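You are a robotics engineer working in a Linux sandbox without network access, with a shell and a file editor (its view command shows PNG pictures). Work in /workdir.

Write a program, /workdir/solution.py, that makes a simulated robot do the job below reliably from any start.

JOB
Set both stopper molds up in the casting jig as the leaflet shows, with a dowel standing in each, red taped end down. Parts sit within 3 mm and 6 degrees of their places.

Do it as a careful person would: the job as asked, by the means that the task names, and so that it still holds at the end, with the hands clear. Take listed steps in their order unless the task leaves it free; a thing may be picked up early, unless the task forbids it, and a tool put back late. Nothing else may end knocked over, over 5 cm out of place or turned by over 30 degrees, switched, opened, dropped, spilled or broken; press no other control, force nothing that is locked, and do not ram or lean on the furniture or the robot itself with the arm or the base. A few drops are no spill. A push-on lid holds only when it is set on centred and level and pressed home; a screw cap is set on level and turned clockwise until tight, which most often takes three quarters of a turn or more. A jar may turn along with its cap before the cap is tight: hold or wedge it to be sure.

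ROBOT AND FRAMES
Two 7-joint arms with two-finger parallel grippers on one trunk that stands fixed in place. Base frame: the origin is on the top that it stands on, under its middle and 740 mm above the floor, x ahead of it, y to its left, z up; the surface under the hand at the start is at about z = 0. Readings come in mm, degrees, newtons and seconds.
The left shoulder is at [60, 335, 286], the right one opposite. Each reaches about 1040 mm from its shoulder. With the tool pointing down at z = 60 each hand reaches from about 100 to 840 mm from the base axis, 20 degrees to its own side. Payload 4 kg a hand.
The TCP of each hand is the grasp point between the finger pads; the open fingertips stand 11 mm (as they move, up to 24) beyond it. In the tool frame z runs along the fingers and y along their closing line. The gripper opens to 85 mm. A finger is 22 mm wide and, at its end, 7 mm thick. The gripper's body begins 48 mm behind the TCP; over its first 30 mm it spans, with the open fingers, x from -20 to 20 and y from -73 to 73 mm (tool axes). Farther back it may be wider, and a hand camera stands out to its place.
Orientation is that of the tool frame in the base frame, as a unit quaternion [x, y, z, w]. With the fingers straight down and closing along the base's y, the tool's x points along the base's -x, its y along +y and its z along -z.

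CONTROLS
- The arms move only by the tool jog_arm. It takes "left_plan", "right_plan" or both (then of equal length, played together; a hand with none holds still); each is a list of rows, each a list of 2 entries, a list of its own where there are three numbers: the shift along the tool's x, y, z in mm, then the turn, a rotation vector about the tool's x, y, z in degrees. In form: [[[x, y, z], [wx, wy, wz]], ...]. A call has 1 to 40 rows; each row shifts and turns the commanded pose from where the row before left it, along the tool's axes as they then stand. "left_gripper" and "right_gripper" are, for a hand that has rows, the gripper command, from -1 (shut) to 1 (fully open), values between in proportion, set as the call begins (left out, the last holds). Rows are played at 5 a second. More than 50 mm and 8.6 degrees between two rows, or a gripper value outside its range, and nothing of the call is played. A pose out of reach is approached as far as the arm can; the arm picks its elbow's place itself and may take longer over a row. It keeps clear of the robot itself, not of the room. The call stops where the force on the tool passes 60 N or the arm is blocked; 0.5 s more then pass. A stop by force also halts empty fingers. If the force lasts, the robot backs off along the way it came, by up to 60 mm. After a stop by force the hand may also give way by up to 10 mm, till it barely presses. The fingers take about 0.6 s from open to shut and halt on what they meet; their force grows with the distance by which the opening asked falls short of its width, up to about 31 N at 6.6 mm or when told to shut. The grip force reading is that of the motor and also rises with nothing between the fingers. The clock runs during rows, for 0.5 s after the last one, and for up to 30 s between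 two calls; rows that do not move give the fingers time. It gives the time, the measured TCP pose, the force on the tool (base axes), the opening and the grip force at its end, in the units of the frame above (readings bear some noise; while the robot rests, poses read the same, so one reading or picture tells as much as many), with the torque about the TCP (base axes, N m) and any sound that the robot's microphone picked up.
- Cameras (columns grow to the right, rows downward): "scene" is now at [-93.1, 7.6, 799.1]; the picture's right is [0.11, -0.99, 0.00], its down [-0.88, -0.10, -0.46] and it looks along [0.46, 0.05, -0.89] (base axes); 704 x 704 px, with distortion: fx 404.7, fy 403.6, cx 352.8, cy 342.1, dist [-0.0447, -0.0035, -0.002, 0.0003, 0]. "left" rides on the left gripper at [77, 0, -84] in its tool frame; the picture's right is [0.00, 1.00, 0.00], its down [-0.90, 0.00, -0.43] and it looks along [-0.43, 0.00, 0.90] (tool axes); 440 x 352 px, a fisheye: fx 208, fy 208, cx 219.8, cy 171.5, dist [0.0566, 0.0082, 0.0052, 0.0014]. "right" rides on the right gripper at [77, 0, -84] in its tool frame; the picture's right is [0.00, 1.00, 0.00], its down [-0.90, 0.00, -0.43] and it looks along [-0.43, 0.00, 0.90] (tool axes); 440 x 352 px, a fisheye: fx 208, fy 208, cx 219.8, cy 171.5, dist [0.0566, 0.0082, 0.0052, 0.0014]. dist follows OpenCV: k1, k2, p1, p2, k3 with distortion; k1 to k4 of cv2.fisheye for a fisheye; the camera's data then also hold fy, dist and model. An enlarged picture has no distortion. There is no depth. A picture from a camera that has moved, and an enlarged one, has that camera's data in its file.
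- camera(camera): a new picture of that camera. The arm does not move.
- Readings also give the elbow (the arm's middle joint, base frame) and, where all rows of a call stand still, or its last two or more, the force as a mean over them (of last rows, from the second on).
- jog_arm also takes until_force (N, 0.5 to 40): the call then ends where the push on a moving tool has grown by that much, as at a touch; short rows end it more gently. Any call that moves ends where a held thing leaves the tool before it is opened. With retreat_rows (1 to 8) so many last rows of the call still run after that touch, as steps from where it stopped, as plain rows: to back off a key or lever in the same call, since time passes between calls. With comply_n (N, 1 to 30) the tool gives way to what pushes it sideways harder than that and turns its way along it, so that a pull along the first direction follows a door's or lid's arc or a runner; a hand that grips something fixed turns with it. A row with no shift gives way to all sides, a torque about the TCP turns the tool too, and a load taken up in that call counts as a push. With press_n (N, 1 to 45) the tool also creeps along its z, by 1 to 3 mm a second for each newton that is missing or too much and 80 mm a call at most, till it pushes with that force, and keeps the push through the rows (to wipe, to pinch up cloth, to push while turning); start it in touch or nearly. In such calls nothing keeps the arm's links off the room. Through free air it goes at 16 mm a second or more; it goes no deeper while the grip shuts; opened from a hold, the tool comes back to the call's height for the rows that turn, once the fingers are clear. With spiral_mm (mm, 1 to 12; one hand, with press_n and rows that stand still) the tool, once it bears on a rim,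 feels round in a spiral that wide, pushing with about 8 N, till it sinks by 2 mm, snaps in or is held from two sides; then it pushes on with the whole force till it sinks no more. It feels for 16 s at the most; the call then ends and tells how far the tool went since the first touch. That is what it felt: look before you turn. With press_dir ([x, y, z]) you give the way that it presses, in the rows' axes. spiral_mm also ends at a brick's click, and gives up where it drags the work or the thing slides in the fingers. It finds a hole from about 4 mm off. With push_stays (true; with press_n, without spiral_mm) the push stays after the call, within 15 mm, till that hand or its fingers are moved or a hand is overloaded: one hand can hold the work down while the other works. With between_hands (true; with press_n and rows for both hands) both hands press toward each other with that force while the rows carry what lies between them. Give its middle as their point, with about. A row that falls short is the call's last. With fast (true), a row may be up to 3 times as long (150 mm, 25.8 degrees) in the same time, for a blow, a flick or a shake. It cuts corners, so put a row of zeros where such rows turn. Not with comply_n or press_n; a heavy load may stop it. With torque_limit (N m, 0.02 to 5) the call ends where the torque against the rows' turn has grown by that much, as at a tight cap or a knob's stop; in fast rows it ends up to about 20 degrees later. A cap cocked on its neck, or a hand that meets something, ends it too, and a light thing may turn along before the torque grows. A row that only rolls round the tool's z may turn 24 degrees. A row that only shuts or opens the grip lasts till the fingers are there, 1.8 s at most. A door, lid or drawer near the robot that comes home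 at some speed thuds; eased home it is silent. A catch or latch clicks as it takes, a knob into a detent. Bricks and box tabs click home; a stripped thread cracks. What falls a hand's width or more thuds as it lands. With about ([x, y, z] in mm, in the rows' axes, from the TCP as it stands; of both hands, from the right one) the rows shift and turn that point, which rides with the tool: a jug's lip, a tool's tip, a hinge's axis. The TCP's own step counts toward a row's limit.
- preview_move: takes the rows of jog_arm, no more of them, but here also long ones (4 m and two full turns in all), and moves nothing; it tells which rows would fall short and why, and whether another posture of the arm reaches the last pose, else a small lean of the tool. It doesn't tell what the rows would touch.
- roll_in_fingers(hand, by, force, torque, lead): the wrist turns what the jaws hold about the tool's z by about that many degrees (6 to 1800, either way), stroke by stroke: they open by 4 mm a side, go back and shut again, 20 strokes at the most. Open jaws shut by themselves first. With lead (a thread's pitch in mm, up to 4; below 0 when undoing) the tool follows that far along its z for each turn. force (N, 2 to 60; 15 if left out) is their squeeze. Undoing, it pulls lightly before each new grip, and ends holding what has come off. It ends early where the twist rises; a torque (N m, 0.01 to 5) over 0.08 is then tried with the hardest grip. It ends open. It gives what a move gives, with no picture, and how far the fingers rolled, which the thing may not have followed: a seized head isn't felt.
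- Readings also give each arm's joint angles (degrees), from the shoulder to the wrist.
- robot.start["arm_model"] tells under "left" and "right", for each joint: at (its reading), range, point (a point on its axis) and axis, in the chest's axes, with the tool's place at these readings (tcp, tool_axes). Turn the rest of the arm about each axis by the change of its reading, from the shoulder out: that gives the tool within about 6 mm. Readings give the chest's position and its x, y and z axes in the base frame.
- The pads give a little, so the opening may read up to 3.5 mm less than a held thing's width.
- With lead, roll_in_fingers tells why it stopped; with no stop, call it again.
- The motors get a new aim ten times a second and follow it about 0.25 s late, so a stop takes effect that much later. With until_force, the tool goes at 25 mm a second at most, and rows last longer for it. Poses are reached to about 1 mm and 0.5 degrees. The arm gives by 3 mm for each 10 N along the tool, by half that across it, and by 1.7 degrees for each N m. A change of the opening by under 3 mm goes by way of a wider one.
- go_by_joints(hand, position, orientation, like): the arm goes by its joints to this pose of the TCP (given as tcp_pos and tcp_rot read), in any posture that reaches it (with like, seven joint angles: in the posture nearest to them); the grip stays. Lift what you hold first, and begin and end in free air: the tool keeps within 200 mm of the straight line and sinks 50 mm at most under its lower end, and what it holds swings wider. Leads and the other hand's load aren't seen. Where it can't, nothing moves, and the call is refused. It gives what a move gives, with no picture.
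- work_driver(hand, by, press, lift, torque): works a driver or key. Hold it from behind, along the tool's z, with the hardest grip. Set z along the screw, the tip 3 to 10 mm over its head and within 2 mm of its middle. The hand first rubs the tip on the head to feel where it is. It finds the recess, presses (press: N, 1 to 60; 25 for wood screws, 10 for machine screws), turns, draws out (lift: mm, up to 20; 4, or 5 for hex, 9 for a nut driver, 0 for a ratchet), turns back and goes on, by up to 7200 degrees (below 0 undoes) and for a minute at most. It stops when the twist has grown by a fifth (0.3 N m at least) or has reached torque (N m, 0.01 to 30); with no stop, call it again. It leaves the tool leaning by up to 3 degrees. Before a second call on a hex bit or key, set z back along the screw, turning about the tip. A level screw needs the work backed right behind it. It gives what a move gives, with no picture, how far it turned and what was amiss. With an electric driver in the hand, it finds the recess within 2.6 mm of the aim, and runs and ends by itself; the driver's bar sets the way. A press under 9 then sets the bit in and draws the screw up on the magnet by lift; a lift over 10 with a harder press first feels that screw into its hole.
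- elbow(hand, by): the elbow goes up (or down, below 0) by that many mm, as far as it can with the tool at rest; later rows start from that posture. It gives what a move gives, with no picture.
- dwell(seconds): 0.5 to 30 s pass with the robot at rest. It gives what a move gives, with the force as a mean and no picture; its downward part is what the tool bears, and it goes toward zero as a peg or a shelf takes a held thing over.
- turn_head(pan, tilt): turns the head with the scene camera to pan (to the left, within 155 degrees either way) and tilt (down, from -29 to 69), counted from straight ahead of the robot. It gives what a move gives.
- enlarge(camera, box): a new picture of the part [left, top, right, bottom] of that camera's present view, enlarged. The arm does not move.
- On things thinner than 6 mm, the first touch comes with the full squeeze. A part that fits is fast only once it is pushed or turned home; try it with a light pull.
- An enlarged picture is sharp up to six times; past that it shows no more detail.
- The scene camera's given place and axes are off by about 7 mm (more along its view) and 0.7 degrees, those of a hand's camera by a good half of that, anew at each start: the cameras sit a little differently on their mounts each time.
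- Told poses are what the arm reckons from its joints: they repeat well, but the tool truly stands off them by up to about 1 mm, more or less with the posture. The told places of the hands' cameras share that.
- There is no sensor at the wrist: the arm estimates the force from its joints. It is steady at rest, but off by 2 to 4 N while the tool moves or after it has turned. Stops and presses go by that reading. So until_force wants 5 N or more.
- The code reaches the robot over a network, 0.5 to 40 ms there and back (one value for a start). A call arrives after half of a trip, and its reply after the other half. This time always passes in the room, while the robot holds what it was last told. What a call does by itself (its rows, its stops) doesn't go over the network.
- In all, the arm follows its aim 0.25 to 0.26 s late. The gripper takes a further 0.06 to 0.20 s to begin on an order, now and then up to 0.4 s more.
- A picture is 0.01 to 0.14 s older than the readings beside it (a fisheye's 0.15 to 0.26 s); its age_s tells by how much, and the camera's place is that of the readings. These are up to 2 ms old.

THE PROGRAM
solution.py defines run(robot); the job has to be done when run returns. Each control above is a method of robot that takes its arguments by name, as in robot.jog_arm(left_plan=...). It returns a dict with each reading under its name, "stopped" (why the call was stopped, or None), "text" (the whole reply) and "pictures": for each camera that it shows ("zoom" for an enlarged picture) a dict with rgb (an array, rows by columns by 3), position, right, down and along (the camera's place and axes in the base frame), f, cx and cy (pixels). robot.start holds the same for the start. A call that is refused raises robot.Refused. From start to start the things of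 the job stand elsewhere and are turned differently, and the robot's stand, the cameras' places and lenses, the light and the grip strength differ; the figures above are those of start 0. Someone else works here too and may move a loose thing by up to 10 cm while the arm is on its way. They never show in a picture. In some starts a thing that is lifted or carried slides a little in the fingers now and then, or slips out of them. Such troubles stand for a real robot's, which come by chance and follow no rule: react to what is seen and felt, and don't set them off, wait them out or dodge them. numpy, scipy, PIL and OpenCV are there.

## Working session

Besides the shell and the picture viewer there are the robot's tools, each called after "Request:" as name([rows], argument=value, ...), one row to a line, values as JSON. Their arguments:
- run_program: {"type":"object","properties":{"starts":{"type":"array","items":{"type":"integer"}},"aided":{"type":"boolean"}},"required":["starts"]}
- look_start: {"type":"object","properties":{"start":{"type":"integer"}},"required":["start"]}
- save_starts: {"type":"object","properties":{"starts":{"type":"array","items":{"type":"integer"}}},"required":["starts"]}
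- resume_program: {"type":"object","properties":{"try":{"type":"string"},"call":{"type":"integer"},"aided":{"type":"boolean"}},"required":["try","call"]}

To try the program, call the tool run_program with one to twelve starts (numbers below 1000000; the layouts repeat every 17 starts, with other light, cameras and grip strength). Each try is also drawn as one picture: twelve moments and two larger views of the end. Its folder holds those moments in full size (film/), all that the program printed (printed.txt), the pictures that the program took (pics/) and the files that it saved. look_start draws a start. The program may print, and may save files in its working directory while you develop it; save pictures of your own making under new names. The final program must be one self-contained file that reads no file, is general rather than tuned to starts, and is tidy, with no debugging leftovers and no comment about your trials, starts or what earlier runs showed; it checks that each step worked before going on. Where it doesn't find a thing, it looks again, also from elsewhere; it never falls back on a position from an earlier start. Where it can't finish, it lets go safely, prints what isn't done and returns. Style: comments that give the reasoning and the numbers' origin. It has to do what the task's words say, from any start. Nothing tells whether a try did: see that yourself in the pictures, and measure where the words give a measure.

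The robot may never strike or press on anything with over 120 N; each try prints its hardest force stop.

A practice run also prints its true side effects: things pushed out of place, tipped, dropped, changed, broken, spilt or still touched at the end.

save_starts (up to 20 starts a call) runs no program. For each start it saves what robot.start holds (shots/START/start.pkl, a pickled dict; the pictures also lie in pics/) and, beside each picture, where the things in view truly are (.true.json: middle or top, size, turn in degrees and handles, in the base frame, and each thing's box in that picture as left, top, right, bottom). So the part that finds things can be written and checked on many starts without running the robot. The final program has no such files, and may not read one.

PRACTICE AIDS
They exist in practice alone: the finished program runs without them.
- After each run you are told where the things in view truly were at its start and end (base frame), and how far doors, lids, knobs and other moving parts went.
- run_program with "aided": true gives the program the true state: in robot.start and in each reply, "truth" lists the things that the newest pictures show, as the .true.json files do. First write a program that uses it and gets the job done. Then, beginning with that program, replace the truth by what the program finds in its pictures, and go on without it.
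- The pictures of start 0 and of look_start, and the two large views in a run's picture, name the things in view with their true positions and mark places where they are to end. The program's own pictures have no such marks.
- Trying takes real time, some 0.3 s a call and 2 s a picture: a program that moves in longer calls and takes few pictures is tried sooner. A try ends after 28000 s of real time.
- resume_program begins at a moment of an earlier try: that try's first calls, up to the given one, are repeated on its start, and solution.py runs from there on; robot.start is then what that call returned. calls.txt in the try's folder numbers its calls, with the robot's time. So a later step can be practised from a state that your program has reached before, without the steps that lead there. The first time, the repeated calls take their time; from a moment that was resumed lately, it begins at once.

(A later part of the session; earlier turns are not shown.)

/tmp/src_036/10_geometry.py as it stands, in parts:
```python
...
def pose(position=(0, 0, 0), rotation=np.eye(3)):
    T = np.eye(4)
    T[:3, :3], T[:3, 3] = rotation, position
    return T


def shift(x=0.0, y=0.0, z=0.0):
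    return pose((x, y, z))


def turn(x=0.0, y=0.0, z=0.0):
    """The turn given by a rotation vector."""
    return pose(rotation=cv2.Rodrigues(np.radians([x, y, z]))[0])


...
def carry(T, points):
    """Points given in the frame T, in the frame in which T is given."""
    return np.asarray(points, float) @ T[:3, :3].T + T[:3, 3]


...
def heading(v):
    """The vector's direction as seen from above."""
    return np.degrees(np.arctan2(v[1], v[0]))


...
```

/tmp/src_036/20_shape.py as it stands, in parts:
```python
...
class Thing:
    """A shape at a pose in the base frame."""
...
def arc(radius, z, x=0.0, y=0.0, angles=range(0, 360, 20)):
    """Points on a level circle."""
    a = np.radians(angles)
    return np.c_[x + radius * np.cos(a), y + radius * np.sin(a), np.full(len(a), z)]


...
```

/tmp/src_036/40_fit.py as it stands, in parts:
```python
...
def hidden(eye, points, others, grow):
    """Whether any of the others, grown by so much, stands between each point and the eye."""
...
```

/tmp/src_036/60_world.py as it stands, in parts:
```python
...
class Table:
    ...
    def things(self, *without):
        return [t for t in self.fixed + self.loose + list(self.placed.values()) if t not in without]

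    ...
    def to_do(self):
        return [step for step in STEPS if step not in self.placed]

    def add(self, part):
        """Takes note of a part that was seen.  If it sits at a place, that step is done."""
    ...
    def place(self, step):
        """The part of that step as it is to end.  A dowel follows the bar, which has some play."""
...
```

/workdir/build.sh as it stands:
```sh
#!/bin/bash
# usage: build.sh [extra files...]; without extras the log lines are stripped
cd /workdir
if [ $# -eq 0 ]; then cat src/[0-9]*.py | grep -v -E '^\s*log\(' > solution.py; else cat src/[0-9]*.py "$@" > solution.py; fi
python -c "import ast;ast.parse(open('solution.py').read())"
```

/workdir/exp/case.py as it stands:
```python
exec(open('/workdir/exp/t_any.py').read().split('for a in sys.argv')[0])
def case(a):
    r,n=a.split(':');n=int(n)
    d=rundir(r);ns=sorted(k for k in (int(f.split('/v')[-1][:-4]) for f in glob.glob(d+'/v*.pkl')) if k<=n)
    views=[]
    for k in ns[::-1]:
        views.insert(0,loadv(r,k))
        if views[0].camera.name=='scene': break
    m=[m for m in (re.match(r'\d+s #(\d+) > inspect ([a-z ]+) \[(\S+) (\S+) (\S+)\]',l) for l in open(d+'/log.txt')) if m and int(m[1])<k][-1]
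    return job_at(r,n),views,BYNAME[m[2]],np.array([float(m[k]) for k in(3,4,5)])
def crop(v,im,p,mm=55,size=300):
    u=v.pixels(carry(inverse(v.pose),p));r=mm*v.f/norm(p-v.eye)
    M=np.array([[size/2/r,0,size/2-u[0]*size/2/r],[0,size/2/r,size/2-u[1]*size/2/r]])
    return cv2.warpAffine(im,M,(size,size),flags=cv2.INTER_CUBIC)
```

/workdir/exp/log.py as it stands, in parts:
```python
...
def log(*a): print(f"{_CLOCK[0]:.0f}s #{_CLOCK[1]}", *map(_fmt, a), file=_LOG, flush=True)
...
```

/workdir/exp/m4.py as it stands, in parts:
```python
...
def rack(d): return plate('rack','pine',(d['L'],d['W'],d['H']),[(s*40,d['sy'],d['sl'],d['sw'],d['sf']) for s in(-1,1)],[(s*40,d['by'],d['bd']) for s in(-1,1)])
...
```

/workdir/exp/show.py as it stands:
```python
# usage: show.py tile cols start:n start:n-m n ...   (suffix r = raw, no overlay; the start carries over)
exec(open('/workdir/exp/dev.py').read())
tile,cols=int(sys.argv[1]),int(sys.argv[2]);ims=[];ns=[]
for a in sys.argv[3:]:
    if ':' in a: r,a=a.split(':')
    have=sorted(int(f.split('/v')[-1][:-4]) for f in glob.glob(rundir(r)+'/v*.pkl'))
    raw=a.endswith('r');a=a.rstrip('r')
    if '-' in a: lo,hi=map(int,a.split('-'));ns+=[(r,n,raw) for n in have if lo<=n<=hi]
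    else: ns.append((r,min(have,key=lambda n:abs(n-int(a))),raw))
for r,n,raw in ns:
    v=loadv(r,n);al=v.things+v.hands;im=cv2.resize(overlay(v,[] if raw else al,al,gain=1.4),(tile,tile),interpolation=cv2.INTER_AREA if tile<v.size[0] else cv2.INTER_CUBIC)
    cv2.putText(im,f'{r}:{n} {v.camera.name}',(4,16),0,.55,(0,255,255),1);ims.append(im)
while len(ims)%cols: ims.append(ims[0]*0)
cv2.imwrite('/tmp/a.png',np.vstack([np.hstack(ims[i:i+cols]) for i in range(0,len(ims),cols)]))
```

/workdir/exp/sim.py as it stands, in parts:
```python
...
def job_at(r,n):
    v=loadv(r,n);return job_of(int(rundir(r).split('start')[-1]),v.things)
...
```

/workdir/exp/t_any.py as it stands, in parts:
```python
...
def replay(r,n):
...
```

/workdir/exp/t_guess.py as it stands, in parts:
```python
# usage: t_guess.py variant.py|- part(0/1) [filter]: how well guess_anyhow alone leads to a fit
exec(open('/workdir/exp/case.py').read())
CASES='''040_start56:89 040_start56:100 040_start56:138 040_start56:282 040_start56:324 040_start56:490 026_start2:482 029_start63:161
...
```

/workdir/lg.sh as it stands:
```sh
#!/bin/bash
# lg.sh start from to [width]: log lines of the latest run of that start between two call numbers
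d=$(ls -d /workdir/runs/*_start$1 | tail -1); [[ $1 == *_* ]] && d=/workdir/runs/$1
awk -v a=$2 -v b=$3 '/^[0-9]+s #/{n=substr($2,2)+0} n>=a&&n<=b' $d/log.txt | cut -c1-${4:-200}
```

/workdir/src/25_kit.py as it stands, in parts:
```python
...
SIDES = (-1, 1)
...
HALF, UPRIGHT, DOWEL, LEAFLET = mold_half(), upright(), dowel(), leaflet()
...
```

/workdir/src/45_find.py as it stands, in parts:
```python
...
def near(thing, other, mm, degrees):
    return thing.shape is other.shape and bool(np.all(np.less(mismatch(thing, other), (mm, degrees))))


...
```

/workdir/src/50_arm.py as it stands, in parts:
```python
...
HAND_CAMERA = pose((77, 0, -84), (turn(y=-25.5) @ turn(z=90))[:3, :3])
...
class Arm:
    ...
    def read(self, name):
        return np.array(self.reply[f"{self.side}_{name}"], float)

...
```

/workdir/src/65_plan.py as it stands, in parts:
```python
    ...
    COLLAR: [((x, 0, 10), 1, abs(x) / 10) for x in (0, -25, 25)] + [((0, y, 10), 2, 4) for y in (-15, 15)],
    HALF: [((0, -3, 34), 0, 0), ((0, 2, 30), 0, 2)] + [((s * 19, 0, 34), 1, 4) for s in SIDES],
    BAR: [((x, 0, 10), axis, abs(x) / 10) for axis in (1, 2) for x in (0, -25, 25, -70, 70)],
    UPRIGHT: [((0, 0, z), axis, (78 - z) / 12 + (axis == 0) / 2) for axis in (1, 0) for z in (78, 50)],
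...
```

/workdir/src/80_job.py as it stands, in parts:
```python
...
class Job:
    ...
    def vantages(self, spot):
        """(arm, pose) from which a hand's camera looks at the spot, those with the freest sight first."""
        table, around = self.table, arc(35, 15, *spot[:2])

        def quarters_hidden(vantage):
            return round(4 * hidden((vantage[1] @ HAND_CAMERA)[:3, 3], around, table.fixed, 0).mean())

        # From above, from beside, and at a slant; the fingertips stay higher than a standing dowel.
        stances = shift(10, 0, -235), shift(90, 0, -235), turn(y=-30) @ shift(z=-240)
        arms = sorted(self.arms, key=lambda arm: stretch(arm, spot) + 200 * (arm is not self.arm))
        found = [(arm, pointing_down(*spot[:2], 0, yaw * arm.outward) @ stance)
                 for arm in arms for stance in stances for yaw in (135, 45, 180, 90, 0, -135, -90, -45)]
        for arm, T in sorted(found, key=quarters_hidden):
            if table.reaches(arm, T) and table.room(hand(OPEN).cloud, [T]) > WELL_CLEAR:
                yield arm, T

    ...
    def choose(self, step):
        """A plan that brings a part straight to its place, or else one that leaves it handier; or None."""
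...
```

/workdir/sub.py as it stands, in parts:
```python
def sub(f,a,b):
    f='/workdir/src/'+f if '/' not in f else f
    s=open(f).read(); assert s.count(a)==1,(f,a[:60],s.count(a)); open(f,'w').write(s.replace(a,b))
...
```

```bash
cd /workdir; ./lg.sh 63 150 240 210 | grep -v "confirm\|placed\|> travel" | tail -32; ls runs/042_start63/v*.pkl | sed 's/.*\/v//;s/.pkl//' | sort -n | tail -12 | tr '\n' ' '; grep -c leant runs/042*/calls.log; grep -c go_by runs/042*/calls.log
```

```text
339s #184 choose -> Plan(left <mold half [407.3 9.09 23.1] yaw -33.5 up [0 0 1]> tcp [405.6 6.59 41.9] lean 0/0 cam -124/-0 w 50 gc 0.0 open 70 cost 0.3) (0.4)
349s #191 look_at -> <mold half [407.3 9.28 23.8] yaw -33.5 up [0 0 1]> q0.99 f0.99 e201 (0.5)
354s #194 look_at -> <mold half [407.1 9.28 23.5] yaw -33.5 up [0 0 1]> q0.99 f0.99 e196 (0.5)
364s #201 in_hand -> <mold half [294.3 -19.14 75.6] yaw 89.3 up [-0 0.01 1]> q0.98 f0.99 e237 (3.0)
364s #201 hold changed [-0.3 0.59 -0.23 0.05 -0.19 0.28]
370s #205 in_hand -> <mold half [294.6 -18.61 52.0] yaw 89.8 up [0 0 1]> q0.96 f0.99 e235 (3.3)
370s #205 hold changed [-0.25 0.15 0.2 0.03 0.26 0.01]
377s #211 steered 5 [-0.33 0.52 -19.16 -0.02 -0.12 0.02]
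380s #212 lowered -4 True [0.47 0.02 -0.56 -0.02 -0.12 0.02]
386s #218 in place? <mold half [296.4 -17.52 33.2] yaw 89.8 up [0 0 1]> q0.95 f1.00 e279 [0.9 0.22]
386s #218 > attempt left front mold half
386s #218 choose -> None (1.8)
386s #218 > survey
396s #224 > inspect mold half [252.2 77.5 33.7]
414s #233   anyhow <mold half [252.2 77.5 33.9] yaw 173.1 up [0.14 -0.95 -0.28]> q0.94 f1.00 e290
414s #233 > search [mold half]
414s #233 choose -> None (1.6)
414s #233 Traceback (most recent call last):
  File "solution.py", line 2526, in run
    job.work()
    ~~~~~~~~^^
  File "solution.py", line 2507, in work
    self.attempt(step)
    ~~~~~~~~~~~~^^^^^^
  File "solution.py", line 2560, in g
    try: r = f(self, *a, **k)
             ~^^^^^^^^^^^^^^^
  File "solution.py", line 2481, in attempt
    raise Impasse(f"no {step.shape.name} {'can be taken hold of' if seen else 'is to be seen'}")
<run_path>.Impasse: no mold half can be taken hold of

451s #235 end 208.1
201 204 205 217 218 221 222 223 224 225 229 233 runs/042_start42/calls.log:0
runs/042_start49/calls.log:0
runs/042_start55/calls.log:0
runs/042_start63/calls.log:0
runs/042_start42/calls.log:2
runs/042_start49/calls.log:2
runs/042_start55/calls.log:2
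runs/042_start63/calls.log:2
```

```bash
cd /workdir && n=$(grep "SABOTAGE dowel" runs/042_start55/log.txt | sed -E 's/.*#([0-9]+).*/\1/'); ./lg.sh 55 $n 1250 200 | grep -v "confirm <[mucb]\|placed\|> travel\|> attempt\|> survey\|candidate" | head -60
```

```text
1145s #816 SABOTAGE dowel T([370.5 -103.3 372.4] cam 90 lean 0) 0
1146s #817 ! travel Trouble('the part left the fingers')
1146s #817 ! attempt Trouble('the part left the fingers')
1151s #821   confirm <dowel [348.9 -315.6 88.4] yaw -90.3 up [-0 -0 1]> <dowel [349.6 -315.0 88.4] yaw -90.3 up [0 -0 1]> q1.00 f0.97 e19
1151s #822   confirm <dowel [349.0 -235.3 88.2] yaw -90.3 up [0 -0 1]> <dowel [347.1 -234.0 87.6] yaw -90.2 up [0 -0.01 1]> q0.14 f0.73 e-26
1151s #828 > inspect dowel [386.0 -436.3 20.0]
1220s #837   anyhow <dowel [332.3 -510.8 3.94] yaw 45.0 up [1 0 0]> q0.70 f0.71 e117
1220s #837 > inspect dowel [359.6 -437.1 20]
1220s #837 > inspect dowel [387.4 -443.1 20.0]
1220s #837 > inspect dowel [371.4 -456.3 20.0]
1220s #837 > inspect dowel [383.5 -466.8 20.0]
1220s #837 > inspect dowel [369.9 -103.8 0]
1266s #848   anyhow <dowel [376.5 -7.84 39.9] yaw 89.0 up [1 -0 -0.04]> q0.85 f0.92 e122
1280s #858 choose -> Plan(right <dowel [348.9 -315.6 88.4] yaw -90.3 up [-0 -0 1]> tcp [349.2 -315.6 154.3] lean 0/0 cam 90/90 w 8 gc 0.0 open 28 cost 1.9) (7.5)
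1294s #862   confirm <dowel [348.9 -315.6 88.4] yaw -90.3 up [-0 -0 1]> <dowel [350.0 -314.8 88.2] yaw -90.2 up [-0.01 -0 1]> q1.00 f0.94 e19
1296s #865 look_at -> <dowel [349.9 -315.4 89.6] yaw -90.2 up [-0 0 1]> q0.99 f0.99 e98 (0.1)
1301s #868 look_at -> <dowel [350.0 -315.3 89.8] yaw -90.0 up [0 0 1]> q0.98 f0.99 e99 (0.1)
1309s #875 in_hand -> <dowel [336.5 28.9 239.8] yaw -89.9 up [-0 -0 1]> q0.98 f0.99 e145 (2.6)
1309s #875 hold changed [0.89 0.91 0.49 0.2 -0.04 -0.1]
1315s #879 in_hand -> <dowel [335.2 27.5 219.6] yaw -90.4 up [-0 -0 1]> q0.98 f0.99 e142 (2.5)
1315s #879 hold changed [-0.01 -0.07 0.11 -0.12 -0.03 0.08]
1315s #879 steered 0 [-0.16 0.13 -112.6 -0.2 -0.12 0.17]
1324s #880 lowered -4 True [-0.18 -1.08 -0.14 -0.28 -0.04 0.17]
1328s #885 in place? <dowel [334.4 28.0 107.6] yaw -90.4 up [0 -0 1]> q0.97 f0.98 e99 [0.72 0.13]
1328s #885 choose -> Plan(left <dowel [376.5 -7.84 39.9] yaw 89.0 up [1 -0 -0.04]> tcp [388.8 77.2 55.4] lean 54/45 cam 116/-30 w 8 gc 6.1 open 28 cost 21.3) (8.3)
1359s #915   confirm <dowel [376.5 -7.84 39.9] yaw 89.0 up [1 -0 -0.04]> <dowel [378.0 11.68 39.5] yaw 88.4 up [1 0 -0.04]> q0.87 f0.99 e21
1359s #916   confirm <dowel [376.5 -7.84 39.9] yaw 89.0 up [1 -0 -0.04]> <dowel [378.2 12.51 41.2] yaw 89.3 up [1 -0 -0.04]> q0.65 f0.99 e45
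1359s #916   doubtful <dowel [376.5 -7.84 39.9] yaw 89.0 up [1 -0 -0.04]>
1359s #916 ! attempt Trouble('things are not where they were')
1373s #944   confirm <dowel [349.0 -235.3 88.2] yaw -90.3 up [0 -0 1]> <dowel [347.0 -234.6 87.7] yaw -90.3 up [-0.01 -0 1]> q0.10 f0.73 e-30
1373s #945   confirm <dowel [348.7 -315.3 88.3] yaw -90.3 up [0 -0 1]> <dowel [347.1 -313.8 87.7] yaw -90.3 up [0 -0.01 1]> q0.10 f0.54 e-33
1373s #951 > inspect dowel [376.5 -7.84 0]
1436s #960   anyhow <dowel [375.9 -7.97 43.0] yaw 89.1 up [1 0 -0.03]> q0.81 f0.90 e98
1449s #971 choose -> Plan(left <dowel [375.9 -7.97 43.0] yaw 89.1 up [1 0 -0.03]> tcp [386.0 81.2 55.5] lean 54/45 cam 116/-90 w 8 gc 5.1 open 28 cost 21.3) (13.2)
1477s #996   confirm <dowel [375.9 -7.97 43.0] yaw 89.1 up [1 0 -0.03]> <dowel [378.8 12.78 41.5] yaw 88.9 up [1 0 -0.05]> q0.96 f0.99 e25
1477s #997   confirm <dowel [375.9 -7.97 43.0] yaw 89.1 up [1 0 -0.03]> <dowel [377.9 13.03 42.9] yaw 90.1 up [1 -0 -0.05]> q0.65 f0.93 e39
1477s #997   doubtful <dowel [375.9 -7.97 43.0] yaw 89.1 up [1 0 -0.03]>
1477s #997 ! attempt Trouble('things are not where they were')
1490s #1025   confirm <dowel [349.0 -235.3 88.2] yaw -90.3 up [0 -0 1]> <dowel [346.7 -234.6 87.6] yaw -90.2 up [-0 -0 1]> q0.11 f0.73 e-29
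1490s #1026   confirm <dowel [348.7 -315.3 88.3] yaw -90.3 up [0 -0 1]> <dowel [346.9 -314.5 87.8] yaw -90.2 up [-0.01 -0.01 1]> q0.09 f0.53 e-33
1490s #1032 > inspect dowel [375.9 -7.97 0]
1558s #1041   anyhow <dowel [375.7 -3.05 40.4] yaw 88.9 up [1 -0 -0.03]> q0.84 f0.91 e102
1572s #1052 choose -> Plan(left <dowel [375.7 -3.05 40.4] yaw 88.9 up [1 -0 -0.03]> tcp [385.3 82.1 51.9] lean 66/30 cam -49/150 w 8 gc 4.7 open 18 cost 22.1) (10.1)
1594s #1065   confirm <dowel [375.7 -3.05 40.4] yaw 88.9 up [1 -0 -0.03]> <dowel [378.6 17.31 39.5] yaw 88.7 up [1 0 -0.02]> q0.91 f0.99 e33
1594s #1066   confirm <dowel [375.7 -3.05 40.4] yaw 88.9 up [1 -0 -0.03]> <dowel [375.4 -3.81 36.9] yaw 90.3 up [1 -0 -0.06]> q0.93 f0.99 e81
1596s #1069 look_at -> <dowel [374.6 -5.45 35.2] yaw 90.3 up [1 0 -0.06]> q0.91 f0.99 e96 (0.2)
1603s #1072 > inspect dowel [374.6 -5.45 35.2]
1627s #1094   anyhow <dowel [375.9 -8.86 44.2] yaw 89.1 up [1 0 -0.03]> q0.82 f0.87 e99
1627s #1094 ! attempt Trouble('the part is not where the hand expected it')
1627s #1094 choose -> Plan(left <dowel [375.9 -8.86 44.2] yaw 89.1 up [1 0 -0.03]> tcp [386.1 80.3 56.2] lean 54/45 cam -64/90 w 8 gc 5.1 open 28 cost 23.1) (15.3)
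1667s #1109   confirm <dowel [375.9 -8.86 44.2] yaw 89.1 up [1 0 -0.03]> <dowel [380.5 12.03 42.5] yaw 88.4 up [1 -0 -0.01]> q0.91 f0.99 e38
1667s #1110   confirm <dowel [375.9 -8.86 44.2] yaw 89.1 up [1 0 -0.03]> <dowel [378.1 11.6 43.8] yaw 88.6 up [1 -0 -0]> q0.71 f0.99 e49
1667s #1110   doubtful <dowel [375.9 -8.86 44.2] yaw 89.1 up [1 0 -0.03]>
1667s #1111 ! attempt Trouble('things are not where they were')
1679s #1127   confirm <dowel [349.0 -235.3 88.2] yaw -90.3 up [0 -0 1]> <dowel [346.9 -234.6 87.7] yaw -90.3 up [-0.01 -0.01 1]> q0.14 f0.73 e-26
1679s #1128   confirm <dowel [348.7 -315.3 88.3] yaw -90.3 up [0 -0 1]> <dowel [346.7 -314.7 87.7] yaw -90.2 up [-0.01 -0 1]> q0.09 f0.53 e-33
1679s #1134 > inspect dowel [387.0 -435.4 20.0]
1746s #1143   anyhow <dowel [399.1 -506.3 3.94] yaw 43.8 up [1 0 0]> q0.52 f0.71 e31
1746s #1143 > inspect dowel [375.4 -437.0 20.0]
1746s #1143 > inspect dowel [393.1 -467.8 20.0]
```

```bash
cd /workdir && python exp/show.py 400 3 63:225 229 233 55:838-848 1069 915 916
```

```text
(no output)
```

View /tmp/a.png

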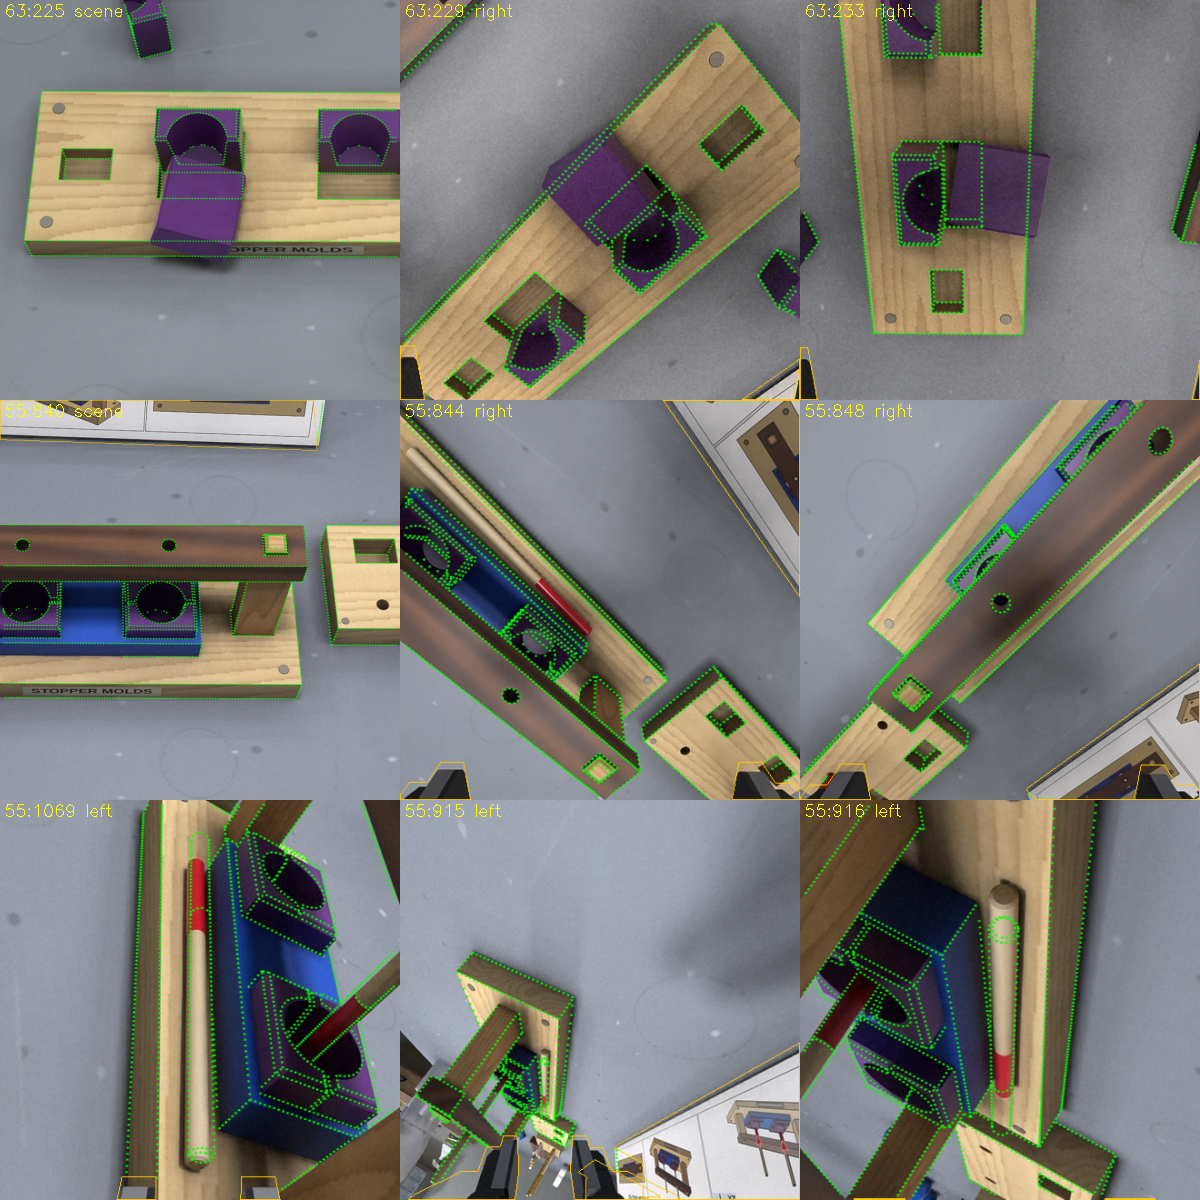

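```bash
cd /workdir && python - <<'EOF'
from sub import *
sub('src/65_plan.py','''    HALF: [((0, -3, 34), 0, 0), ((0, 2, 30), 0, 2)] + [((s * 19, 0, 34), 1, 4) for s in SIDES],
''','''    HALF: [((0, -3, 34), 0, 0), ((0, 2, 30), 0, 2),
           *[((s * 19, 0, 34), 1, 4) for s in SIDES], *[((s * 14, 0, 23), 2, 5) for s in SIDES]],
''')
sub('src/80_job.py','''        table, around = self.table, arc(35, 15, *spot[:2])

        def quarters_hidden(vantage):
            return round(4 * hidden((vantage[1] @ HAND_CAMERA)[:3, 3], around, table.fixed, 0).mean())
''','''        # What lies there is at the height of the table, or of the jig and the rack.
        table, around = self.table, np.r_[arc(35, 15, *spot[:2]), arc(15, 30, *spot[:2])]

        def eighths_hidden(vantage):
            return round(8 * hidden((vantage[1] @ HAND_CAMERA)[:3, 3], around, table.things(), 0).mean())
''')
sub('src/80_job.py','key=quarters_hidden','key=eighths_hidden')
EOF
cat > /tmp/t7.py <<'EOF'
exec(open('/workdir/exp/case.py').read())
job,views=replay('042_start63',233)
t=job.table
for k in range(4):
    p=job.choose(t.to_do()[0]);log(p,Thing(HALF,p.goal))
    if near(Thing(HALF,p.goal),t.place(t.to_do()[0]),1,1): break
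    p.part.pose=p.goal
job=job_at('042_start55',960);t=job.table
d=Thing(DOWEL,shift(365,-90,28)@turn(x=-90));d.pose=d.pose@turn(z=heading(d.pose[2,:2]))
for spot in ([376.5,-7.8,0],[370,-104,0]):
    for k,(a,T) in enumerate(itertools.islice(job.vantages(np.array(spot,float)),6)):
        eye=(T@HAND_CAMERA)[:3,3];log(a.side,eye,hidden(eye,carry(d.pose,DOWEL.cloud),t.things(),0).mean())
t.add(d)
for k in range(3):
    p=job.choose(t.to_do()[0]);log(p)
    job.planner.failures+=[(p.arm,e) for e in p.ends]*2
EOF
python /tmp/t7.py | cut -c1-250; cat exp/mkresume.py exp/resume.py
```

```text
042_start63 233   anyhow <mold half [252.2 77.5 33.7] yaw 173.1 up [0.14 -0.95 -0.28]> q0.94 f1.00 e285
   added 1 49s
# mkresume.py rundir n -> /tmp/state.py : replaces prepare by the state known at picture n
import pickle,sys,glob,numpy as np
d='/workdir/runs/'+sys.argv[1];n=int(sys.argv[2])
p=pickle.load(open(f'{d}/v{n}.pkl','rb'));cams={}
for k in sorted(int(f.split('/v')[-1][:-4]) for f in glob.glob(d+'/v*.pkl')):
    if k<=n: q=pickle.load(open(f'{d}/v{k}.pkl','rb'));cams[q['name']]=(q['correction'].tolist(),q['grey'].tolist())
open('/tmp/state.py','w').write(f'''

def _prepare(self):
    t = self.table; S = {{s.name: s for s in PARTS + [JIG, RACK, LEAFLET]}}
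    things = [Thing(S[n], np.array(T)) for n, T in {[(a,T.tolist()) for a,T in p['things']]!r} if n in S]
    for c in [self.eyes.head] + [a.camera for a in self.arms]: c.correction, c.grey = map(np.array, {cams!r}[c.name])
    t.jig = [x for x in things if x.shape is JIG][0]; t.rack = [x for x in things if x.shape is RACK][0]
    t.fixed += [x for x in things if x.shape not in PARTS]; t.fixed += [Thing(STAND, x.pose) for x in things if x.shape is LEAFLET]; t.off_limits = [Thing(s, t.jig.pose) for s in SURROUNDINGS]
    for x in things:
        if x.shape in PARTS: t.add(x)
    self.eyes.head.wide(); self.survey()
Job.prepare = _prepare
''')


# ---- development only: fills in what a resumed start lacks ----
_run3 = run
def run(robot):
    s = robot.start; s.setdefault('arm_model', {'left': {'at': [-3.42, 17.74, -35.63, 93.89, 10.74, 71.81, 145.65], 'range': [[-175.0, 175.0], [-126.0, 126.0], [-175.0, 175.0], [2.0, 145.0], [-175.0, 175.0], [-117.0, 117.0], [-175.0, 175.0]], 'point': [[60.0, 330.0, -128.3], [59.7, 335.4, 0.0], [123.3, 345.6, 200.4], [184.0, 344.0, 401.9], [344.4, 227.0, 338.1], [427.5, 170.2, 305.1], [427.4, 169.9, 137.6]], 'axis': [[0.0, 0.0, -1.0], [-0.0597, 0.9982, 0.0], [0.3041, 0.0182, 0.9525], [0.5054, 0.8444, -0.1775], [0.785, -0.5354, -0.3117], [0.5633, 0.8263, -0.0004], [0.0002, -0.0006, -1.0]], 'slides': [False, False, False, False, False, False, False], 'tcp': [427.4, 169.8, -4.4], 'tool_axes': [[-1.0, -0.0011, -0.0002], [-0.0011, 1.0, -0.0006], [0.0002, -0.0006, -1.0]]}, 'right': {'at': [-26.14, 31.35, -62.52, 86.05, 28.09, 79.46, 142.03], 'range': [[-175.0, 175.0], [-126.0, 126.0], [-175.0, 175.0], [2.0, 145.0], [-175.0, 175.0], [-117.0, 117.0], [-175.0, 175.0]], 'point': [[60.0, -330.0, -128.3], [57.6, -334.8, 0.0], [153.1, -388.8, 179.7], [248.3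, -432.2, 362.3], [406.8, -301.2, 327.6], [488.8, -237.0, 308.5], [489.1, -236.8, 141.0]], 'axis': [[0.0, 0.0, 1.0], [0.4405, 0.8977, 0.0], [-0.467, 0.2292, -0.854], [-0.4768, 0.7481, 0.4615], [-0.775, -0.6055, 0.1807], [-0.6159, 0.7878, -0.0018], [-0.0028, 0.0, 1.0]], 'slides': [False, False, False, False, False, False, False], 'tcp': [489.5, -236.8, -1.0], 'tool_axes': [[-1.0, -0.0009, -0.0028], [-0.0009, 1.0, 0.0], [0.0028, 0.0, -1.0]]}})
    s['pictures'] = {c: robot.camera(camera=c)['pictures'][c] for c in ('scene', 'left', 'right')}
    _CLOCK[1] = 3
    _run3(robot)Traceback (most recent call last):
  File "/tmp/t7.py", line 5, in <module>
    p=job.choose(t.to_do()[0]);log(p,Thing(HALF,p.goal))
                                                ^^^^^^
AttributeError: 'NoneType' object has no attribute 'goal'
```

```bash
cd /workdir && sed -i 's/((s \* 14, 0, 23), 2, 5)/((s * 14, -5, 23), 2, 5)/' src/65_plan.py && python - <<'EOF'
s=open('/tmp/t7.py').read()
s=s.replace("job,views=replay('042_start63',233)","job=job_at('042_start63',221)")
open('/tmp/t7.py','w').write(s)
EOF
python /tmp/t7.py | cut -c1-250
```

```text
Plan(left <mold half [252.2 77.5 33.7] yaw 173.1 up [0.14 -0.95 -0.28]> tcp [240.6 72.2 57.7] lean 18/0 cam -7/-45 w 46 gc 7.5 open 66 cost 13.6) <mold half [337.8 387.8 10.9] yaw 135.0 up [0 -1 0]>
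Plan(left <mold half [398.9 121.0 22.9] yaw 17.5 up [-0 -0 1]> tcp [399.8 118.2 41.7] lean 0/0 cam -73/180 w 50 gc 0.0 open 70 cost 1.6) <mold half [274.6 78.2 33.0] yaw -90.2 up [0 0 1]>
right [438.0 53.7 319.0] 0
right [463.5 -7.8 319.0] 0
right [376.5 79.2 319.0] 0
right [438.0 -69.3 319.0] 0
right [376.5 -94.8 319.0] 0
right [494.6 110.3 319.0] 0
right [431.5 -42.5 319.0] 0
right [457.0 -104.0 319.0] 0
right [370.0 -17 319.0] 0
right [431.5 -165.5 319.0] 0
right [370.0 -191.0 319.0] 0
right [488.1 14.09 319.0] 0
NoneTraceback (most recent call last):
  File "/tmp/t7.py", line 16, in <module>
    job.planner.failures+=[(p.arm,e) for e in p.ends]*2
                                              ^^^^^^
AttributeError: 'NoneType' object has no attribute 'ends'
```

```bash
cd /workdir && ./build.sh && wc solution.py && awk 'length>120' solution.py | head; grep -n "log(" solution.py | head; grep -n "_tb" solution.py | head; python -c "import ast;ast.parse(open('solution.py').read());print('ok')"; python -m pyflakes solution.py 2>&1 | head
```

```text
  2523  16284 127048 solution.py
471:        tone = cv2.GaussianBlur(120 * np.log(self.rgb / 40 + 1), (0, 0), 1.5)
668:        best = np.argmax(0.25 * np.log(total + no_edge).sum(1) - 0.5 * ((u + x / spread) ** 2).sum(1))
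ok
python3.13: No module named pyflakes
```

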